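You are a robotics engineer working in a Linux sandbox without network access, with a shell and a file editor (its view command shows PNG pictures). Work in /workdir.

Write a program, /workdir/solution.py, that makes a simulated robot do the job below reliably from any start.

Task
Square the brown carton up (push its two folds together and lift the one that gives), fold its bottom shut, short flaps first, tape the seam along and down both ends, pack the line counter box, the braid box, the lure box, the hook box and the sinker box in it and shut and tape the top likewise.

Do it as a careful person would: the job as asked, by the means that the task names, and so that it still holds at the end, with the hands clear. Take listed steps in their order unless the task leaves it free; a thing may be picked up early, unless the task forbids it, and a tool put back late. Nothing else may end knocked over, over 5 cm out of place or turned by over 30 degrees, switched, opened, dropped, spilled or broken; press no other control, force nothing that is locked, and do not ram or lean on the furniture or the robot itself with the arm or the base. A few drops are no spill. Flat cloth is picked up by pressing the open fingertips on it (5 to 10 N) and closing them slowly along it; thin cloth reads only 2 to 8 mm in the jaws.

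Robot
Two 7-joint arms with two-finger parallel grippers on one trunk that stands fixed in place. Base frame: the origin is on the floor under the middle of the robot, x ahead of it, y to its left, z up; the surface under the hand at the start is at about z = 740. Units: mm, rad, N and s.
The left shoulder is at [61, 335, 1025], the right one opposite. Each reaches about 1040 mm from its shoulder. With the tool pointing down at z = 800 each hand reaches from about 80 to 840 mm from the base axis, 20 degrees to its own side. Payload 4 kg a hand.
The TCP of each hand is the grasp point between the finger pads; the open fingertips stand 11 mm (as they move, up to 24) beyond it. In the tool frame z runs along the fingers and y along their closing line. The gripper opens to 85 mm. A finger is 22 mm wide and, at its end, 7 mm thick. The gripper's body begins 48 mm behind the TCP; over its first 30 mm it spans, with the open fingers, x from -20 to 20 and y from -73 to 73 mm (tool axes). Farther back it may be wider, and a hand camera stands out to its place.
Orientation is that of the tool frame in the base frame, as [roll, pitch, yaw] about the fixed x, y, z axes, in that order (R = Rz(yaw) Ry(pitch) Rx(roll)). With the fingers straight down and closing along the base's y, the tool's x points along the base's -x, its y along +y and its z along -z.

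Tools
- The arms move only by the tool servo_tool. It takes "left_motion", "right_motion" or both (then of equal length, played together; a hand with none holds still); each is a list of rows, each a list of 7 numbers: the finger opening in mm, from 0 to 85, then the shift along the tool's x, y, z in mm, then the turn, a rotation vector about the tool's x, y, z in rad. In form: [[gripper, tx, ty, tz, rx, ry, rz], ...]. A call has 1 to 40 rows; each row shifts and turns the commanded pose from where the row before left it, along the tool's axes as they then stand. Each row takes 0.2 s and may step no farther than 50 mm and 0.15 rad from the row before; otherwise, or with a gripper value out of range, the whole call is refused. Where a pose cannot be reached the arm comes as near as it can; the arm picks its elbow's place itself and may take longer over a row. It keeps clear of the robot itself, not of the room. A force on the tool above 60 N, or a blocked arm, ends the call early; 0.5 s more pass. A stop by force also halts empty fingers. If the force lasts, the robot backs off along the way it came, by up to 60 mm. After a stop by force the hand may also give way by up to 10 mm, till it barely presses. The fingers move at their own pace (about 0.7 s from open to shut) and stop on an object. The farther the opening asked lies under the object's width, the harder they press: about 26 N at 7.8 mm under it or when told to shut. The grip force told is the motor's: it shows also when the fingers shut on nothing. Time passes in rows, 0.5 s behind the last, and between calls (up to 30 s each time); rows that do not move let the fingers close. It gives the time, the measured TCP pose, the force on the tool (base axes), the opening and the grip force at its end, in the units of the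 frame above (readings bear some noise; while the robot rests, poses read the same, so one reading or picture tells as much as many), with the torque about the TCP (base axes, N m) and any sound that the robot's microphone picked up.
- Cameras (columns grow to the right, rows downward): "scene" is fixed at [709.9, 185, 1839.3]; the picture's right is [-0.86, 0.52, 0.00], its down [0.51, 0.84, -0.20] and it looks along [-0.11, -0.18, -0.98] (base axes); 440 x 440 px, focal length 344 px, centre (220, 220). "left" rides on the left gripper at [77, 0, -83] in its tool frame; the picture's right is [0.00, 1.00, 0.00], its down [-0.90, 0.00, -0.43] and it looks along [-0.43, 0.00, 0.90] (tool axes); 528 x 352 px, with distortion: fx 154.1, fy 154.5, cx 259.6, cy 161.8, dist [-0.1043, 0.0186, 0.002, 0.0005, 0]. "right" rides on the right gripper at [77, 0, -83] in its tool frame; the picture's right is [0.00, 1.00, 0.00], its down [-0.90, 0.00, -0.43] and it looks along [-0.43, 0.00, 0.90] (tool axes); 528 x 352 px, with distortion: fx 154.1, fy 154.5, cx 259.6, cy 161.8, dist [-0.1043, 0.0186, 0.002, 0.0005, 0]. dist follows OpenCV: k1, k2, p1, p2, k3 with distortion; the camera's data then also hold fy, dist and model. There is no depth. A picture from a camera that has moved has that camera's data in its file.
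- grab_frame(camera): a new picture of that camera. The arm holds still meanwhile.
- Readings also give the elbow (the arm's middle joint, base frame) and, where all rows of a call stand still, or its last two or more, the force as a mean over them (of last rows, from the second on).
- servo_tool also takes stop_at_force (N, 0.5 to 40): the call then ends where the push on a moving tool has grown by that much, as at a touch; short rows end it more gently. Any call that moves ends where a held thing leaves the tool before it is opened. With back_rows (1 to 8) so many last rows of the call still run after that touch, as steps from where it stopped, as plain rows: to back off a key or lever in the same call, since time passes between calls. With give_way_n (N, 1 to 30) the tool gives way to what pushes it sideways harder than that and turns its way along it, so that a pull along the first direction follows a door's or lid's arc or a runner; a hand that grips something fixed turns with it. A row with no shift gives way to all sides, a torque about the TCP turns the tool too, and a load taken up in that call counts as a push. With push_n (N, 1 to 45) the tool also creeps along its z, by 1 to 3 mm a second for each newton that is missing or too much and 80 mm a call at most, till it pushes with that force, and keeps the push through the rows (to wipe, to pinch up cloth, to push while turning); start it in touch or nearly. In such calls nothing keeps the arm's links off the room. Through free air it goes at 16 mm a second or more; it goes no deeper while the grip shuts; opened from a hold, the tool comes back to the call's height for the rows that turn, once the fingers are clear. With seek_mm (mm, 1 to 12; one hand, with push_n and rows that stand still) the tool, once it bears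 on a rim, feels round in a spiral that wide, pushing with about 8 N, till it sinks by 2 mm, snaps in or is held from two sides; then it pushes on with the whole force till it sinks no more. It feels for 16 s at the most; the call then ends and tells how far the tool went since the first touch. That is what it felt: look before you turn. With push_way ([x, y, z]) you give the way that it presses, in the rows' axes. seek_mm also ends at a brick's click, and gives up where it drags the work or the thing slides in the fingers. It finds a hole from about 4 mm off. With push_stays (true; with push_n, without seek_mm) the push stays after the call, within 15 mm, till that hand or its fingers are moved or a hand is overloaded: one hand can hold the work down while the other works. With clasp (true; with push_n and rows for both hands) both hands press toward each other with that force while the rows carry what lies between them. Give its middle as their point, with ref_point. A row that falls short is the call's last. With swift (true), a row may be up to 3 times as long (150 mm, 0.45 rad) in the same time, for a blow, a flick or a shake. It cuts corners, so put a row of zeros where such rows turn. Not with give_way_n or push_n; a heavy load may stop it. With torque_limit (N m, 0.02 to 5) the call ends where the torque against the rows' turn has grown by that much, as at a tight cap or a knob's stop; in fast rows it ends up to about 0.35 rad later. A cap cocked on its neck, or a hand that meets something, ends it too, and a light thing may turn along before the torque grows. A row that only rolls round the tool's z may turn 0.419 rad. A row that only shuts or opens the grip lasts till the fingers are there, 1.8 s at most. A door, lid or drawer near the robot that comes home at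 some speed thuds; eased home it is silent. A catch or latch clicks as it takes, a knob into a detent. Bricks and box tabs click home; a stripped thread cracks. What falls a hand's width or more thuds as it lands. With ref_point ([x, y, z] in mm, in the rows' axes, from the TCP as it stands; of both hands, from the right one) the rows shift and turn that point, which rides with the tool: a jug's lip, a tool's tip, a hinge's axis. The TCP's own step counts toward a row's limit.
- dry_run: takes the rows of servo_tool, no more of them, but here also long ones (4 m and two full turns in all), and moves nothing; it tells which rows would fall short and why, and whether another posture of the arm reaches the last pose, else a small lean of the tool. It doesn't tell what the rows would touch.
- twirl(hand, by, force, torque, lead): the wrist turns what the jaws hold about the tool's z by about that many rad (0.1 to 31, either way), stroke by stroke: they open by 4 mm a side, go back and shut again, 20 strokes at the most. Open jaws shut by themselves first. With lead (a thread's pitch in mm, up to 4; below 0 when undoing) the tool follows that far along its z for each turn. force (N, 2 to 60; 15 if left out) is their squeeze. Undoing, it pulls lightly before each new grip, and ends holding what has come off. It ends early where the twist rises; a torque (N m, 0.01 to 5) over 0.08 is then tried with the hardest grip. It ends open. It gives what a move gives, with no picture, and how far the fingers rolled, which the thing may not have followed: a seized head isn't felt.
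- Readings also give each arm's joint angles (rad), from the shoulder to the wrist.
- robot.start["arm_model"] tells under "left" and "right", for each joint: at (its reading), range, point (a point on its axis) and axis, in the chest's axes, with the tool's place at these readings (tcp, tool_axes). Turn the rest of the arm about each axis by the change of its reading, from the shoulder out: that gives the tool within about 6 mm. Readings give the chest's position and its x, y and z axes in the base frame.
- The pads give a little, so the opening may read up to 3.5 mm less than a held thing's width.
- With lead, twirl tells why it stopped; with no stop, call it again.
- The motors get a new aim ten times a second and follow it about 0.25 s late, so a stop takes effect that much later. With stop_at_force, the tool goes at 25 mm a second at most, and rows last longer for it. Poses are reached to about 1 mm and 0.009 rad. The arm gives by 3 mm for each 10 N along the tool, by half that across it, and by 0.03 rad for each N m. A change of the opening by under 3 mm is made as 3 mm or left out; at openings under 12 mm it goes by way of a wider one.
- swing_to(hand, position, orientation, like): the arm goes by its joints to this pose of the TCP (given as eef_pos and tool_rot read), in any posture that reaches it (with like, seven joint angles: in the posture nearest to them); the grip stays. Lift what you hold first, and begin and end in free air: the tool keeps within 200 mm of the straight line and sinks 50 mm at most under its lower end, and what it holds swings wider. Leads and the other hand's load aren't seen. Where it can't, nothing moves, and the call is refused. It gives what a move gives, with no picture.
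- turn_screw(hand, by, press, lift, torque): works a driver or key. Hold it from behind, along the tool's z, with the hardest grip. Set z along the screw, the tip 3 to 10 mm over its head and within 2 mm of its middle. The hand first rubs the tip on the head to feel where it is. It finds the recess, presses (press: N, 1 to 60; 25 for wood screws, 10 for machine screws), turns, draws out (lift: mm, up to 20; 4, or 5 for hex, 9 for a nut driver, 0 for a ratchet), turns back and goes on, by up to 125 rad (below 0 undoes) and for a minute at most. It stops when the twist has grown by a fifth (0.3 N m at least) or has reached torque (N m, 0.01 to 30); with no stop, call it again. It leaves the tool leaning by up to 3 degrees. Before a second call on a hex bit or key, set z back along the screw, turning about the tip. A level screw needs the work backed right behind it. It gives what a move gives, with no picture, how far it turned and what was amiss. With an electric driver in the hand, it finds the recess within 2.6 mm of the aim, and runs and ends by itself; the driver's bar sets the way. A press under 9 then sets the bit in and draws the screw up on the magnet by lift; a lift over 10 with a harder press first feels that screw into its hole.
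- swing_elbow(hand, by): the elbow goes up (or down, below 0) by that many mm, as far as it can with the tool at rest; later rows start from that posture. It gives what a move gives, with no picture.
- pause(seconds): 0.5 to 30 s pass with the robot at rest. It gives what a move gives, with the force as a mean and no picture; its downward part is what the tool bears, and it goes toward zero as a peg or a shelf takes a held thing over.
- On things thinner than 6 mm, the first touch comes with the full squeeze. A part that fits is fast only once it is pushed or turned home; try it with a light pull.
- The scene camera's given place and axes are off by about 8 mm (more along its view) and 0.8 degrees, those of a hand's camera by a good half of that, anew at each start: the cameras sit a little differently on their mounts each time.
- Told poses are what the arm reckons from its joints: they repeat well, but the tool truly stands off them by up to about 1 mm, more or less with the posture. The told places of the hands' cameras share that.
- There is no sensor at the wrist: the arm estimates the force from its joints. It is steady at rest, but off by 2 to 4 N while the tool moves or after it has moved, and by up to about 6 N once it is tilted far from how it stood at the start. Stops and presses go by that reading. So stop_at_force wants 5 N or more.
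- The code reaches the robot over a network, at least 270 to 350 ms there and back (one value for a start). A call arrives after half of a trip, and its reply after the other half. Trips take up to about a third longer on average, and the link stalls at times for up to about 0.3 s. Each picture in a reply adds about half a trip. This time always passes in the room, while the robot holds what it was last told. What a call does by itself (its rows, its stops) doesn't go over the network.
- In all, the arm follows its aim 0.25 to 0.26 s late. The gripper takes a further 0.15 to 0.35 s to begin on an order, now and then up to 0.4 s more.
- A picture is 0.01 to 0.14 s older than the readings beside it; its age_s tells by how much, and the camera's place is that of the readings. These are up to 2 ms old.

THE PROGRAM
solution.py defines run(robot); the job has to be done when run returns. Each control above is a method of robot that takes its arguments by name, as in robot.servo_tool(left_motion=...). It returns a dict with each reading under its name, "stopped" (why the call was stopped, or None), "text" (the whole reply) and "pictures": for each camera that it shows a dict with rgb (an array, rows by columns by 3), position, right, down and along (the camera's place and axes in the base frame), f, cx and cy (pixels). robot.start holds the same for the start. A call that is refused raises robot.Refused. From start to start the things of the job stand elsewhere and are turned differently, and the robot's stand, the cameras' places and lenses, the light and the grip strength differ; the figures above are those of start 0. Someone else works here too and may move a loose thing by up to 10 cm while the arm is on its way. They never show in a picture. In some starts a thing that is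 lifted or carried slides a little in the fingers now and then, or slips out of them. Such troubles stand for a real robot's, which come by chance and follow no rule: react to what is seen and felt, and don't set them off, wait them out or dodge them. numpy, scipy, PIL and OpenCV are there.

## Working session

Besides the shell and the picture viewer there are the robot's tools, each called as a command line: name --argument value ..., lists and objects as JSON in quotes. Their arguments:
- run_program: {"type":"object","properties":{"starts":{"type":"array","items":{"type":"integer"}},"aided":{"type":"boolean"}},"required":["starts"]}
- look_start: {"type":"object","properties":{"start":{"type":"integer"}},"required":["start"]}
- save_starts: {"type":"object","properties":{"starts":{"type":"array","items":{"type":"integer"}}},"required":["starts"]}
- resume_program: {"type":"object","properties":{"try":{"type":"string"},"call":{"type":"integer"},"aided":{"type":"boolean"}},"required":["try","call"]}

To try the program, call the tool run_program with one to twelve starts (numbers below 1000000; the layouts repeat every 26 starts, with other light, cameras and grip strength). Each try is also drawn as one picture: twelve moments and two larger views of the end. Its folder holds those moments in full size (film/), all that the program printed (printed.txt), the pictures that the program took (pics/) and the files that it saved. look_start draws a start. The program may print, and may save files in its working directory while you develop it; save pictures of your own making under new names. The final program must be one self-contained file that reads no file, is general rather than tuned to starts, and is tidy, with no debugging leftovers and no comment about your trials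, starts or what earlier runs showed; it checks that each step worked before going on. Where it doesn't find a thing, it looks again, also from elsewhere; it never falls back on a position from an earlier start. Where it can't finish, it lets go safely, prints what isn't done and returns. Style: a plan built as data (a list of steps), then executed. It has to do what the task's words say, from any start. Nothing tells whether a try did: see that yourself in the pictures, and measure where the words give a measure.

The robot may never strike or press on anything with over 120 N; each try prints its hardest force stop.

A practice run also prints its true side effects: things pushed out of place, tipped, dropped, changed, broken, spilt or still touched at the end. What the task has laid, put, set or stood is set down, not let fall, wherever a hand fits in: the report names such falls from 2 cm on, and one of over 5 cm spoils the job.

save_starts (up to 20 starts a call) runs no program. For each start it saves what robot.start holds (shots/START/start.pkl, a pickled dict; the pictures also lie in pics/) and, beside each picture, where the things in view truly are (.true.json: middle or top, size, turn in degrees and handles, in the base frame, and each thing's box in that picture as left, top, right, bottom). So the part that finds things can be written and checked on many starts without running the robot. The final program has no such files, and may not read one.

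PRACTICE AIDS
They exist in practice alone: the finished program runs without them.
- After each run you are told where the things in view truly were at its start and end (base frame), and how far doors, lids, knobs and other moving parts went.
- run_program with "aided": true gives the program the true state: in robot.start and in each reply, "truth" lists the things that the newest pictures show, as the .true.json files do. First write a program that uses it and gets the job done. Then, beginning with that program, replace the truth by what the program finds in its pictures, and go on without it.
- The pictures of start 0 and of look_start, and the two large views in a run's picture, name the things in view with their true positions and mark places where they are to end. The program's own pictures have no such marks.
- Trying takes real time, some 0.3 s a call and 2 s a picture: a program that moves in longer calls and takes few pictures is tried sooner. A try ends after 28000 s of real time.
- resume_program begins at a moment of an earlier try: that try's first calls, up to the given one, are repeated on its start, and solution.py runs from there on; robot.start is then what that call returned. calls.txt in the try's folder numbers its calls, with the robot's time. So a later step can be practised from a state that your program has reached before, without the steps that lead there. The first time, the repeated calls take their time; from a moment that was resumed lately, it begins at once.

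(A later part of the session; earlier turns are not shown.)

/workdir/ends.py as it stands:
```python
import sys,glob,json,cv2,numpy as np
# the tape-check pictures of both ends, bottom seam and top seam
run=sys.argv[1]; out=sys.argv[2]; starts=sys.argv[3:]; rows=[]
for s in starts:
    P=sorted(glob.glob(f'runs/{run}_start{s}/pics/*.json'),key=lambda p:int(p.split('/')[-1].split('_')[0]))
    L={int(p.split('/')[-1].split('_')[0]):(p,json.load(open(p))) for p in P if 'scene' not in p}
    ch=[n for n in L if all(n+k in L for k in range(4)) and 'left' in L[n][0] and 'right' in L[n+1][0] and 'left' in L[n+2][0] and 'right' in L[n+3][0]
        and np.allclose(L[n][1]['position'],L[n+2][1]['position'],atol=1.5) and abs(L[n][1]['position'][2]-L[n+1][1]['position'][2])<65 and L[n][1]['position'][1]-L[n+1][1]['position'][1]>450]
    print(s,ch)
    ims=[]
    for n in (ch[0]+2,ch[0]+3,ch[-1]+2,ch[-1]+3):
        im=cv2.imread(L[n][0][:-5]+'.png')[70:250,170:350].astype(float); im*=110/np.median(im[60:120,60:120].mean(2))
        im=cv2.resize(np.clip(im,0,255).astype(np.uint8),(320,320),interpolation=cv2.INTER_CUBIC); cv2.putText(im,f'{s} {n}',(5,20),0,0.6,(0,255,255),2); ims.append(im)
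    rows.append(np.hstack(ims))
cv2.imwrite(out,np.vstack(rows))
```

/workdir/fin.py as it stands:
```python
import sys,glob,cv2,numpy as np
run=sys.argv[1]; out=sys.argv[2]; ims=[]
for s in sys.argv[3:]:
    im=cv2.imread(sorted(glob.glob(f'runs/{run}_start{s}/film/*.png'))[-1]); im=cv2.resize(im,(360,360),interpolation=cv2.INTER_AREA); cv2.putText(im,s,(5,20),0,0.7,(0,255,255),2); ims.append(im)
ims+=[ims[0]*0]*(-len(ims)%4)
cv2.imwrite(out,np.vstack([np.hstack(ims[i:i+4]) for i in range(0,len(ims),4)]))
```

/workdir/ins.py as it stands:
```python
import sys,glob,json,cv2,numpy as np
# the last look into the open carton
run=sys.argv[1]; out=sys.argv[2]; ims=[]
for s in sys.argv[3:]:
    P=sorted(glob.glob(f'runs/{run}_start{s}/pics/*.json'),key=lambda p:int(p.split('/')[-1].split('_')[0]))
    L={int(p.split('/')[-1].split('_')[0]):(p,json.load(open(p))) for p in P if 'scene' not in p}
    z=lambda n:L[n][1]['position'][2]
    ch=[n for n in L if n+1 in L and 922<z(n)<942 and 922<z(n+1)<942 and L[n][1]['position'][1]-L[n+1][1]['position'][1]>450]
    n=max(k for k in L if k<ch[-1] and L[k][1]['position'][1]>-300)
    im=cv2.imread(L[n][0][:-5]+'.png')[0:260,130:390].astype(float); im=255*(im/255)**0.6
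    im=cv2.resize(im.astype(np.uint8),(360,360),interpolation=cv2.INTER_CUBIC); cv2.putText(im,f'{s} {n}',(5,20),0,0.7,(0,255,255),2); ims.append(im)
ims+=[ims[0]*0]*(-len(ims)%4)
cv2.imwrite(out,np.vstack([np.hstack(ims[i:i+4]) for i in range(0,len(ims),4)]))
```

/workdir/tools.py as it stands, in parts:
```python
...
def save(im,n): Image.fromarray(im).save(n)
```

View /workdir/v/i.png

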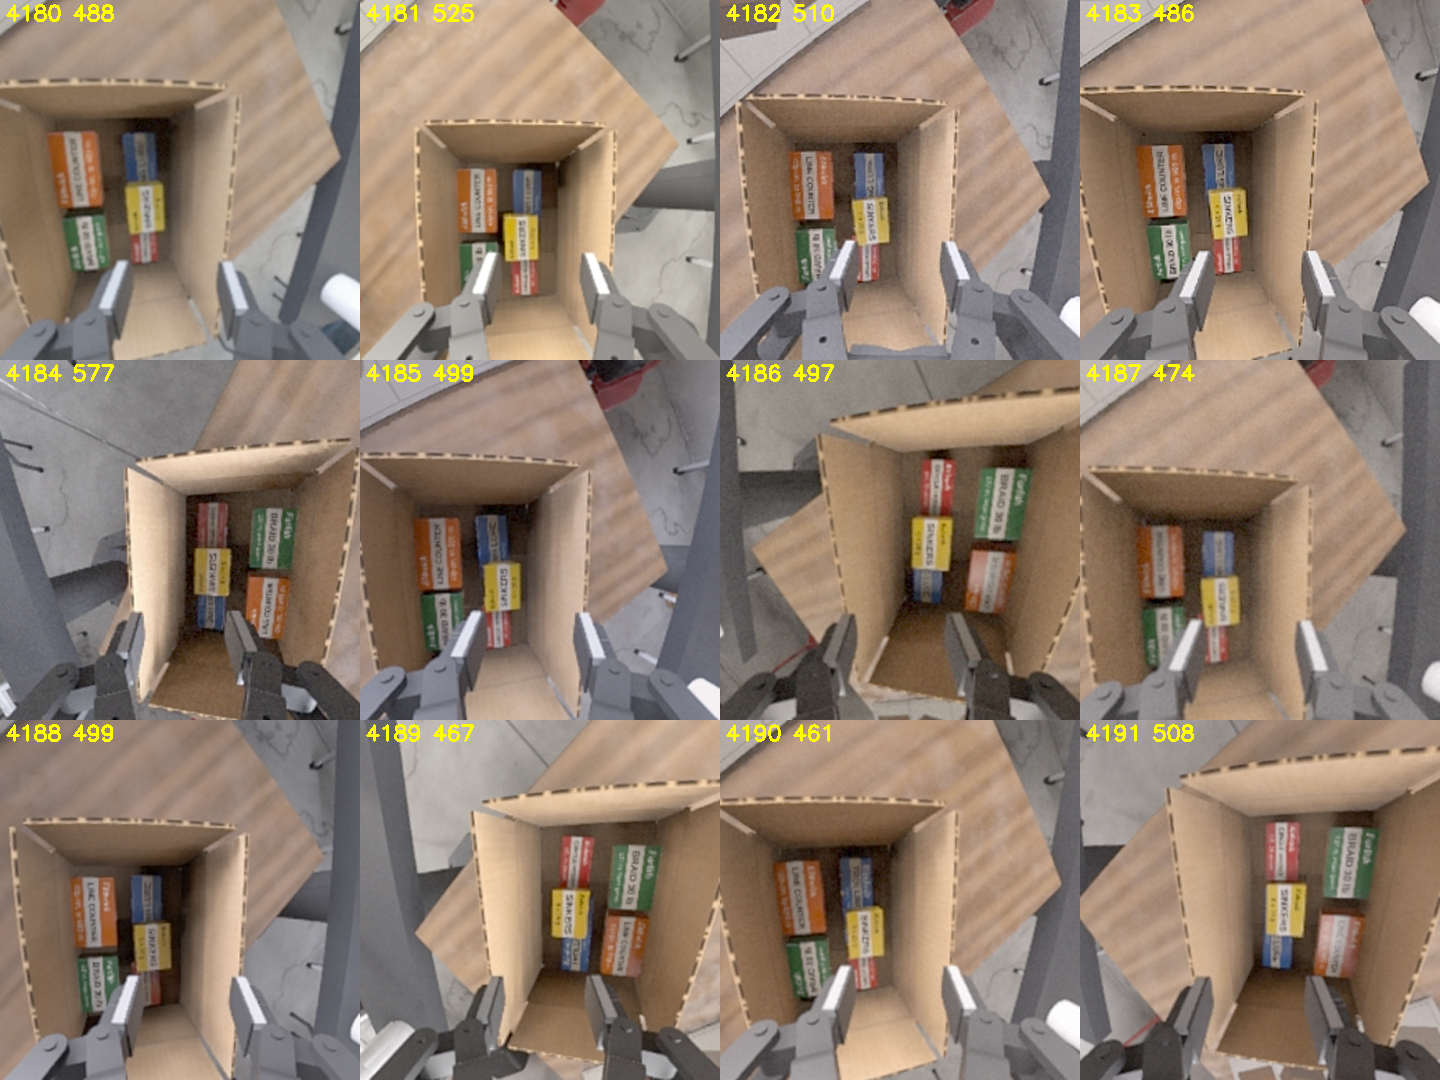

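View /workdir/v/f.png

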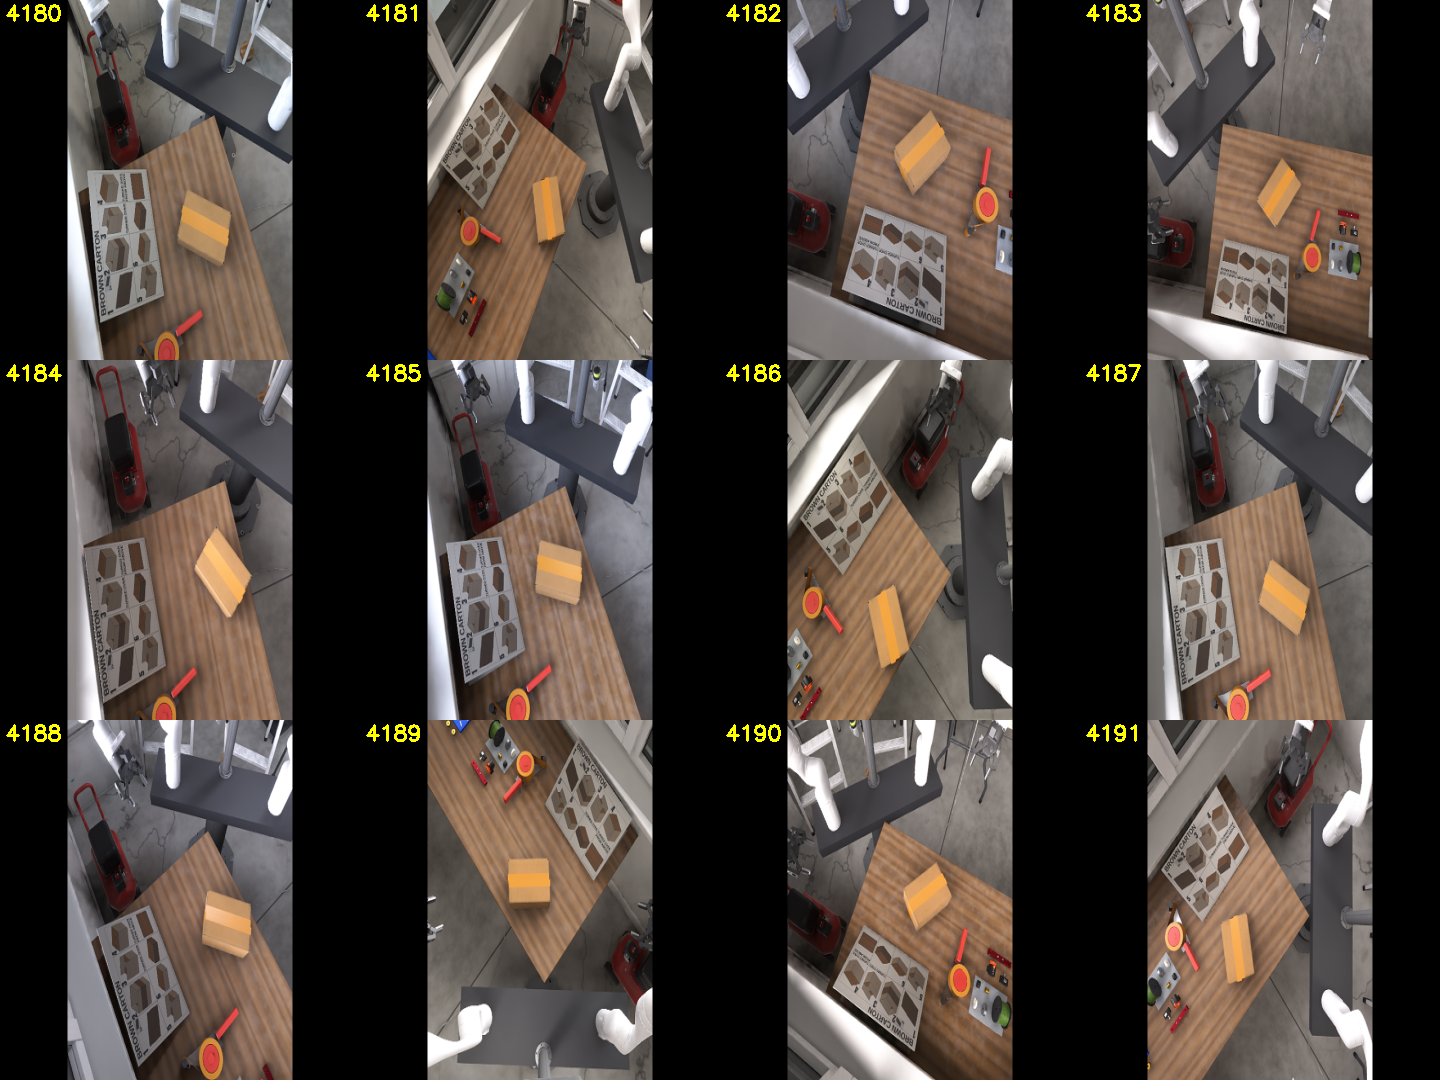

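View /workdir/v/e1.png

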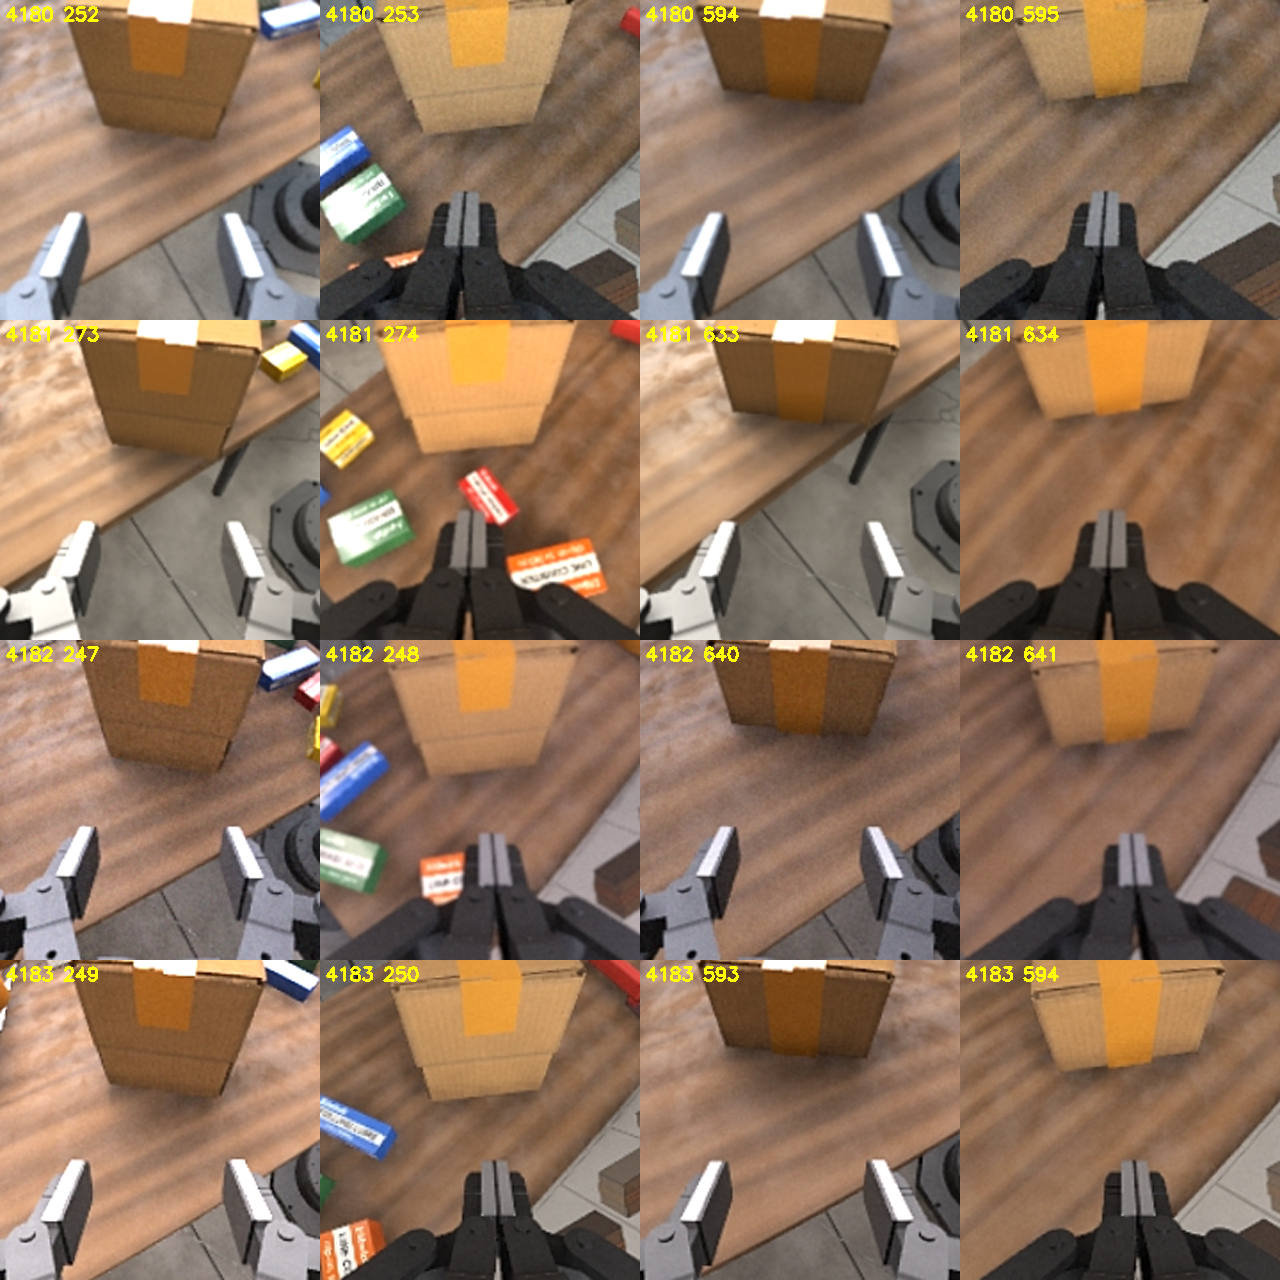

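View /workdir/v/e2.png

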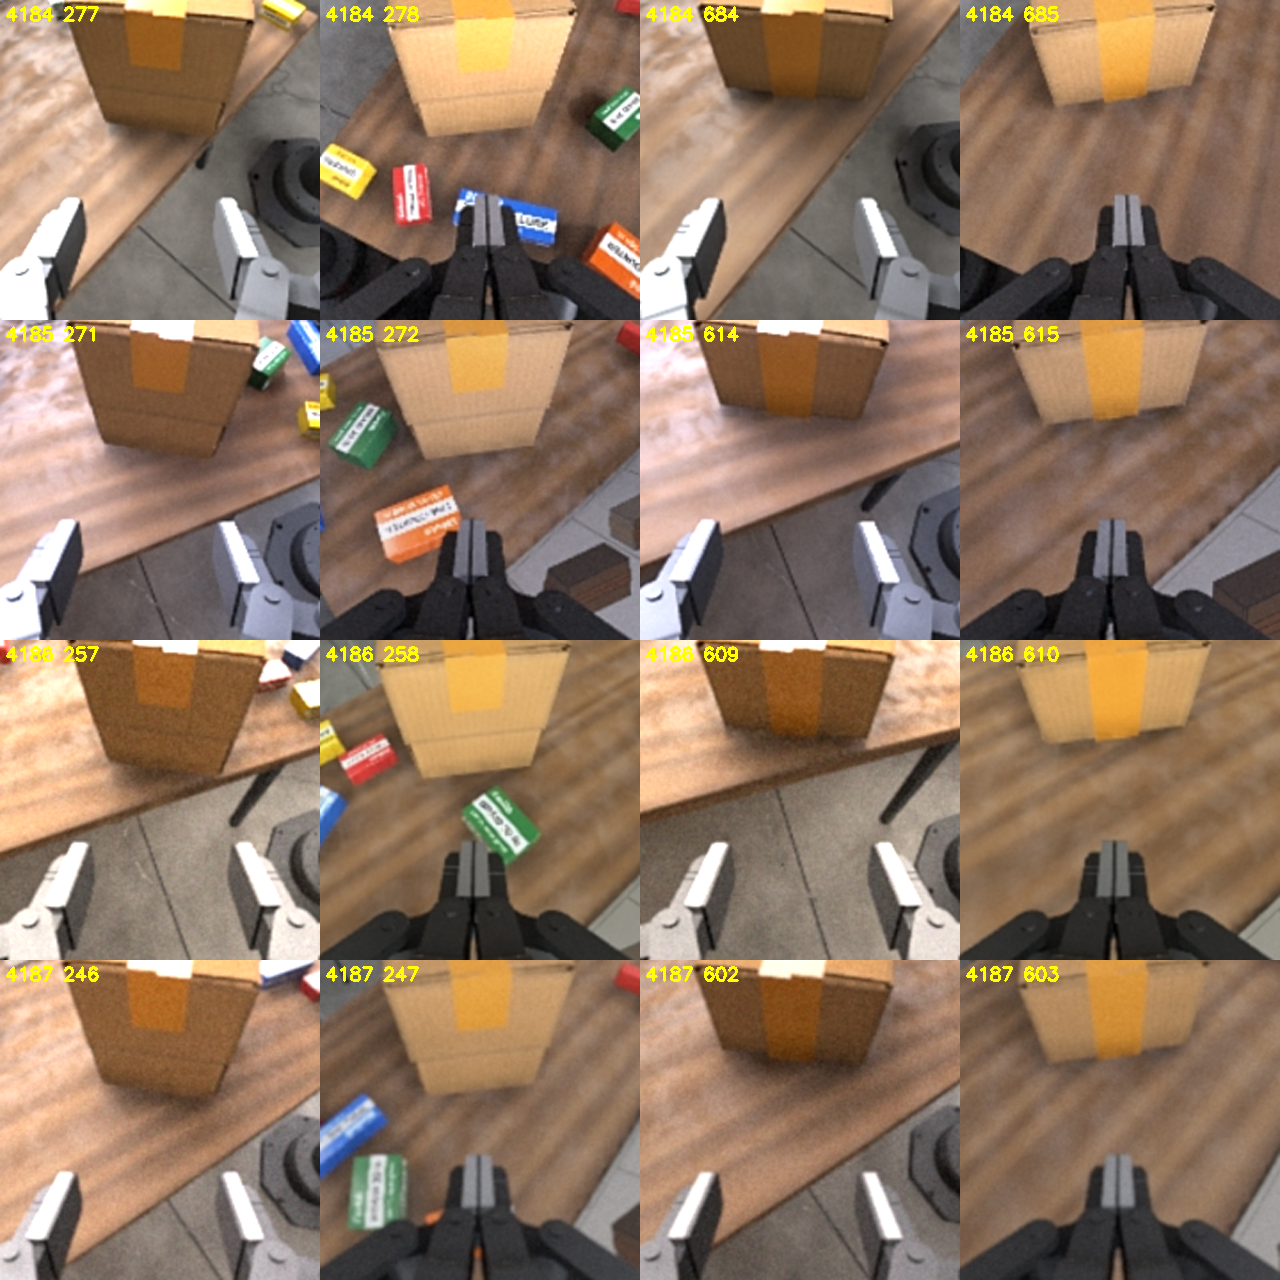

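View /workdir/v/e3.png

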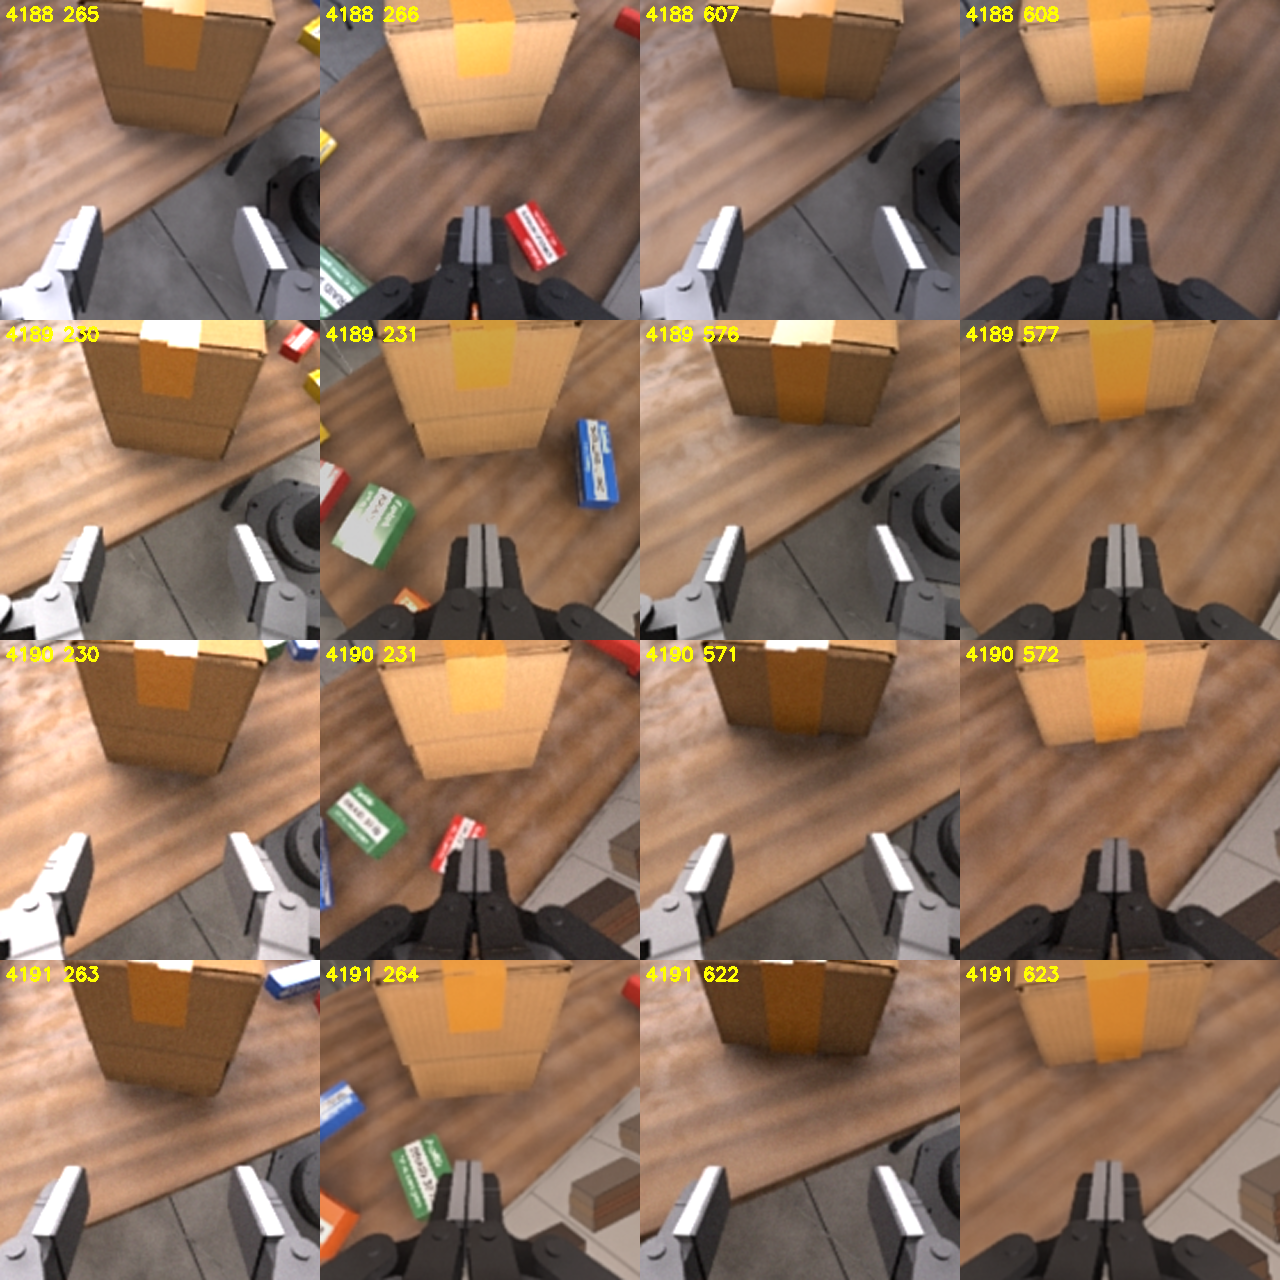

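run_program --starts '[4192,4193]'

```text
start 4192: the program ran to its end; ended at 1226 s after 569 calls; force stops 0; side effects: none; picture: runs/101_start4192/film.png
truly, at the start (base frame, mm): line counter box middle [597.0, -161.0, 760.0], turned -59.0 degrees; brown carton inside top [650.0, 355.0, 818.0], turned -140.0 degrees; braid box middle [507.0, -26.0, 758.0], turned -80.0 degrees; lure box middle [681.0, -64.0, 754.0], turned 34.0 degrees; hook box middle [422.0, 21.0, 752.0], turned 32.0 degrees; sinker box middle [345.0, 71.0, 754.0], turned 42.0 degrees; brown carton front bottom flap middle [622.0, 389.0, 742.0], turned to 0.0 degrees (shut 90.0, open 0.0); brown carton left bottom flap middle [651.0, 408.0, 748.0], turned to 0.0 degrees (shut 90.0, open 0.0); brown carton back bottom flap middle [506.0, 293.0, 751.0], turned to 0.0 degrees (shut 90.0, open 0.0); brown carton left wall middle [705.0, 343.0, 748.0], turned to 2.0 degrees (shut 90.0, open 0.0); brown carton back top flap middle [620.0, 156.0, 751.0], turned to 0.0 degrees (shut 90.0, open 0.0); brown carton back wall middle [563.0, 225.0, 751.0], turned to 178.0 degrees (shut 90.0, open 0.0)
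truly, at the end (base frame, mm): brown carton middle [709.0, 162.0, 792.0], turned -77.0 degrees; brown carton left wall middle [610.0, 251.0, 792.0], turned to 87.5 degrees (shut 90.0, open 0.0); brown carton left top flap middle [620.0, 214.0, 839.0], turned to 90.0 degrees (shut 90.0, open 0.0)
truly, parts that move: brown carton front bottom flap turns from 90 (shut) to 0 (open) degrees: 0 at the start, 0 to 90.3 on the way, 90 at the end; brown carton left bottom flap turns from 90 (shut) to 0 (open) degrees: 0 at the start, 0 to 136.2 on the way, 89.7 at the end; brown carton back bottom flap turns from 90 (shut) to 0 (open) degrees: 0 at the start, -2.4 to 90.3 on the way, 90 at the end; brown carton left wall turns from 90 (shut) to 0 (open) degrees: 2 at the start, 2 to 135 on the way, 87.5 at the end; brown carton back top flap turns from 90 (shut) to 0 (open) degrees: 0 at the start, -4.5 to 90.3 on the way, 90.2 at the end; brown carton back wall turns from 90 (shut) to 0 (open) degrees: 178 at the start, 45 to 178 on the way, 92.5 at the end; brown carton front top flap turns from 90 (shut) to 0 (open) degrees: 0 at the start, 0 to 90.3 on the way, 90.3 at the end; brown carton left top flap turns from 90 (shut) to 0 (open) degrees: 0 at the start, 0 to 131.7 on the way, 90 at the end
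The carton is packed and taped.

start 4193: the program ran to its end; ended at 1260 s after 572 calls; force stops 0; side effects: none; picture: runs/101_start4193/film.png
truly, at the start (base frame, mm): line counter box middle [595.0, -283.0, 760.0], turned -123.0 degrees; brown carton inside top [690.0, 159.0, 818.0], turned -135.0 degrees; braid box middle [571.0, -156.0, 758.0], turned -125.0 degrees; lure box middle [685.0, -199.0, 754.0], turned 129.0 degrees; hook box middle [470.0, -115.0, 752.0], turned 41.0 degrees; sinker box middle [358.0, -51.0, 754.0], turned -26.0 degrees; brown carton back bottom flap middle [552.0, 84.0, 751.0], turned to 0.0 degrees (shut 90.0, open 0.0); brown carton front bottom flap middle [658.0, 190.0, 742.0], turned to 0.0 degrees (shut 90.0, open 0.0); brown carton left bottom flap middle [686.0, 212.0, 748.0], turned to 0.0 degrees (shut 90.0, open 0.0); brown carton back wall middle [615.0, 21.0, 751.0], turned to 178.0 degrees (shut 90.0, open 0.0); brown carton left wall middle [746.0, 152.0, 748.0], turned to 2.0 degrees (shut 90.0, open 0.0)
truly, at the end (base frame, mm): brown carton middle [700.0, 75.0, 792.0], turned -92.0 degrees
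truly, parts that move: brown carton back bottom flap turns from 90 (shut) to 0 (open) degrees: 0 at the start, -2.5 to 90.3 on the way, 90 at the end; brown carton front bottom flap turns from 90 (shut) to 0 (open) degrees: 0 at the start, 0 to 90.3 on the way, 90 at the end; brown carton left bottom flap turns from 90 (shut) to 0 (open) degrees: 0 at the start, 0 to 135.4 on the way, 89.7 at the end; brown carton back wall turns from 90 (shut) to 0 (open) degrees: 178 at the start, 45 to 178 on the way, 92.4 at the end; brown carton left wall turns from 90 (shut) to 0 (open) degrees: 2 at the start, 2 to 135 on the way, 87.6 at the end; brown carton back top flap turns from 90 (shut) to 0 (open) degrees: 0 at the start, -3.6 to 90.6 on the way, 90.2 at the end; brown carton left top flap turns from 90 (shut) to 0 (open) degrees: 0 at the start, 0 to 127.7 on the way, 90 at the end; brown carton front top flap turns from 90 (shut) to 0 (open) degrees: 0 at the start, -0.1 to 90.3 on the way, 90.3 at the end
The carton is packed and taped.
```

```bash
cd /workdir; python - <<'E'
import glob,re
from PIL import Image,ImageDraw
ev=[('099_start4178',443,'left'),('099_start4178',928,'left'),('099_start4179',846,'left'),('099_start4179',930,'left'),('100_start4182',905,'left'),('100_start4182',1161,'left'),('100_start4184',680,'right')]
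W=Image.new('RGB',(7*220,2*220))
for k,(r,t,h) in enumerate(ev):
    P=sorted(glob.glob(f'runs/{r}/pics/*.png'),key=lambda p:int(p.split('/')[-1].split('_')[0]))
    T=[float(l.split()[1]) for l in open(f'runs/{r}/calls.txt') if 'grab_frame' in l]
    P=P[len(P)-len(T):]
    b=[p for p,x in zip(P,T) if x<t and h in p][-1]; a=[p for p,x in zip(P,T) if x>t and 'scene' in p][0]
    W.paste(Image.open(b).crop((88,0,440,352)).resize((220,220)),(220*k,0)); W.paste(Image.open(a).resize((220,220)),(220*k,220))
    ImageDraw.Draw(W).text((220*k+3,3),f'{r[-4:]} {t}',fill='yellow')
W.save('v/s.png')
E
```

```text
(no output)
```

```bash
cd /workdir && python ins.py 101 v/i.png 4192 4193; python fin.py 101 v/f.png 4192 4193; python ends.py 101 v/e1.png 4192 4193; python - <<'E'
from PIL import Image
i,f,e,s=[Image.open(f'v/{n}.png').convert('RGB') for n in ('i','f','e1','s')]
W=Image.new('RGB',(1540,360+e.height+440))
W.paste(i.crop((0,0,720,360)),(0,0)); W.paste(f.crop((0,0,720,360)),(720,0)); W.paste(e,(0,360)); W.paste(s,(0,360+e.height)); W.save('v/last.png'); print(W.size)
E
cmp solution.py bak/solution_099.py && cmp solution.py runs/101_start4193/solution.py && echo "final build in place"
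```

```text
4192 [240, 590]
4193 [263, 596]
(1540, 1440)
final build in place
```

View /workdir/v/last.png

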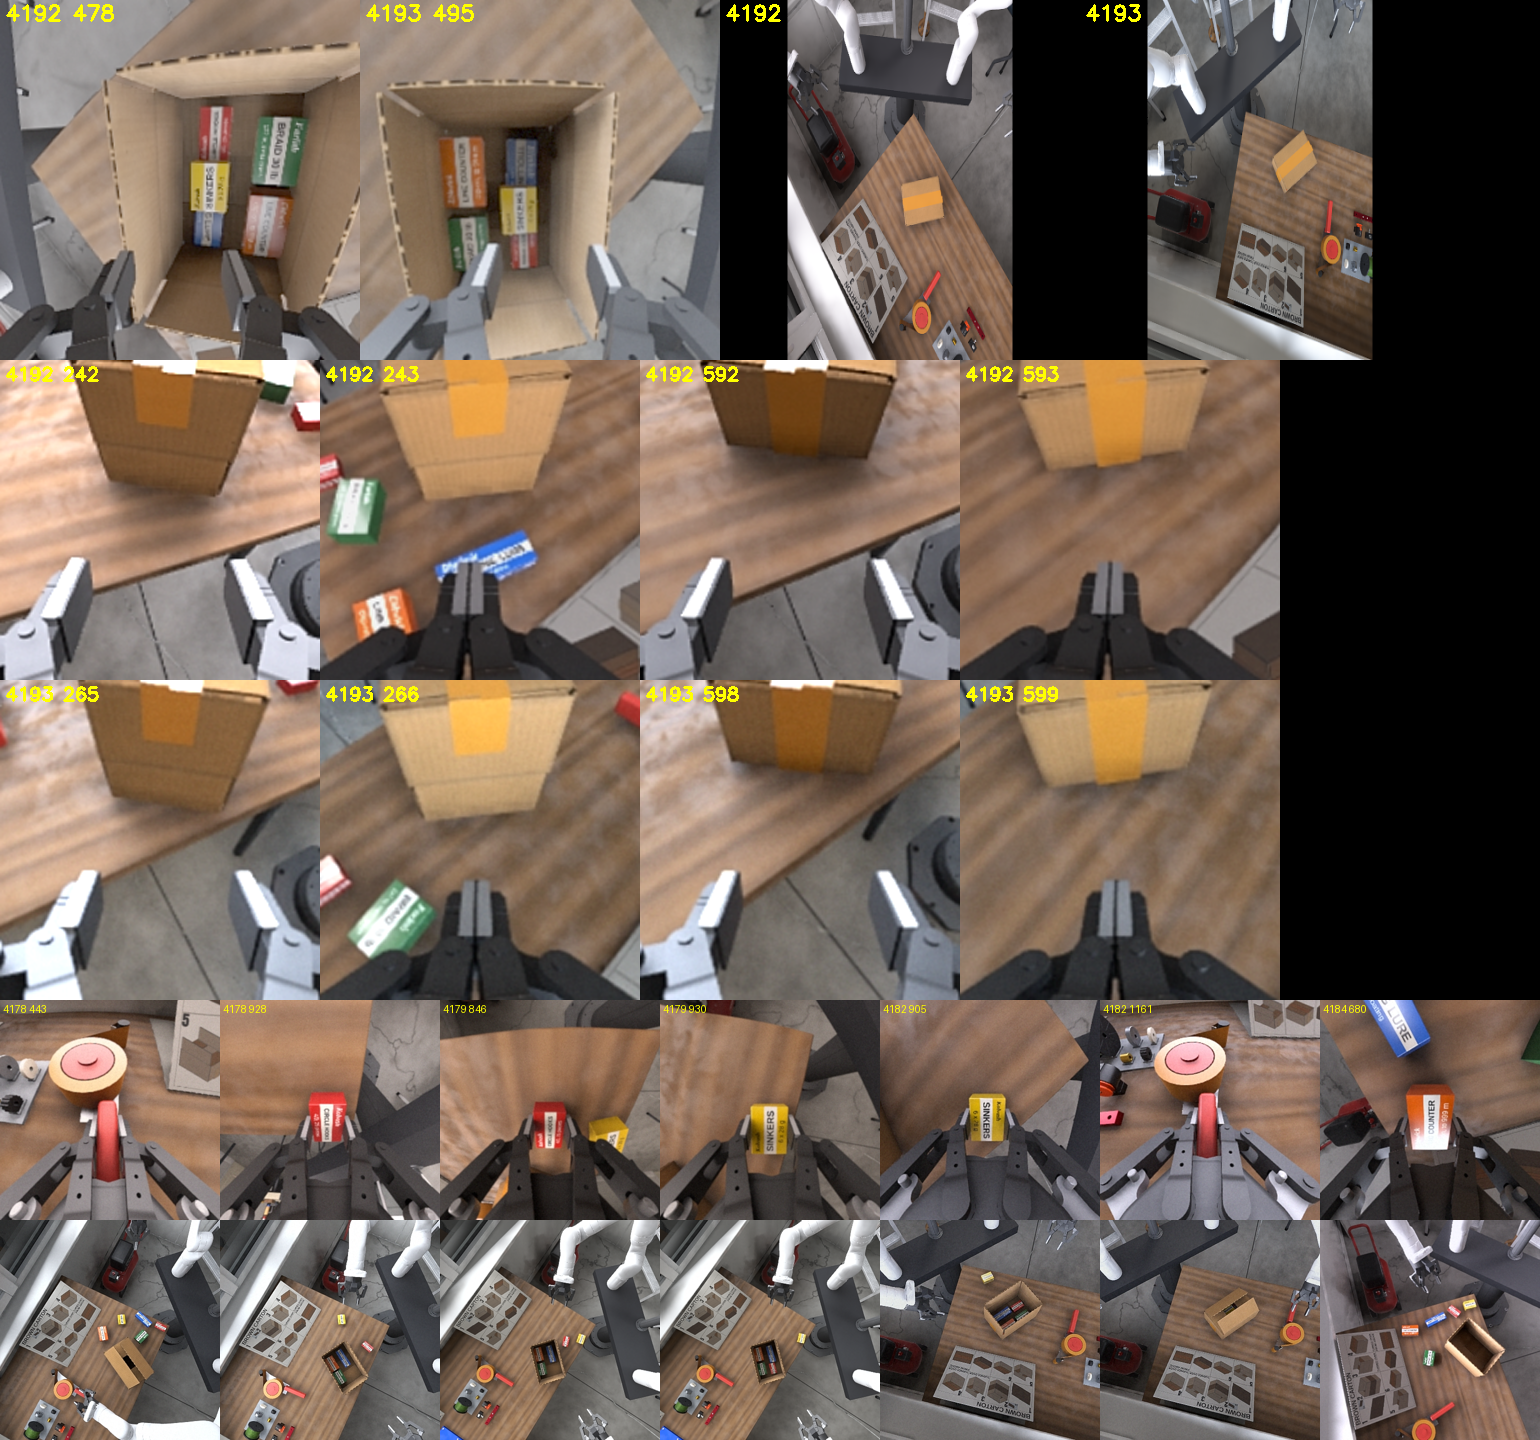

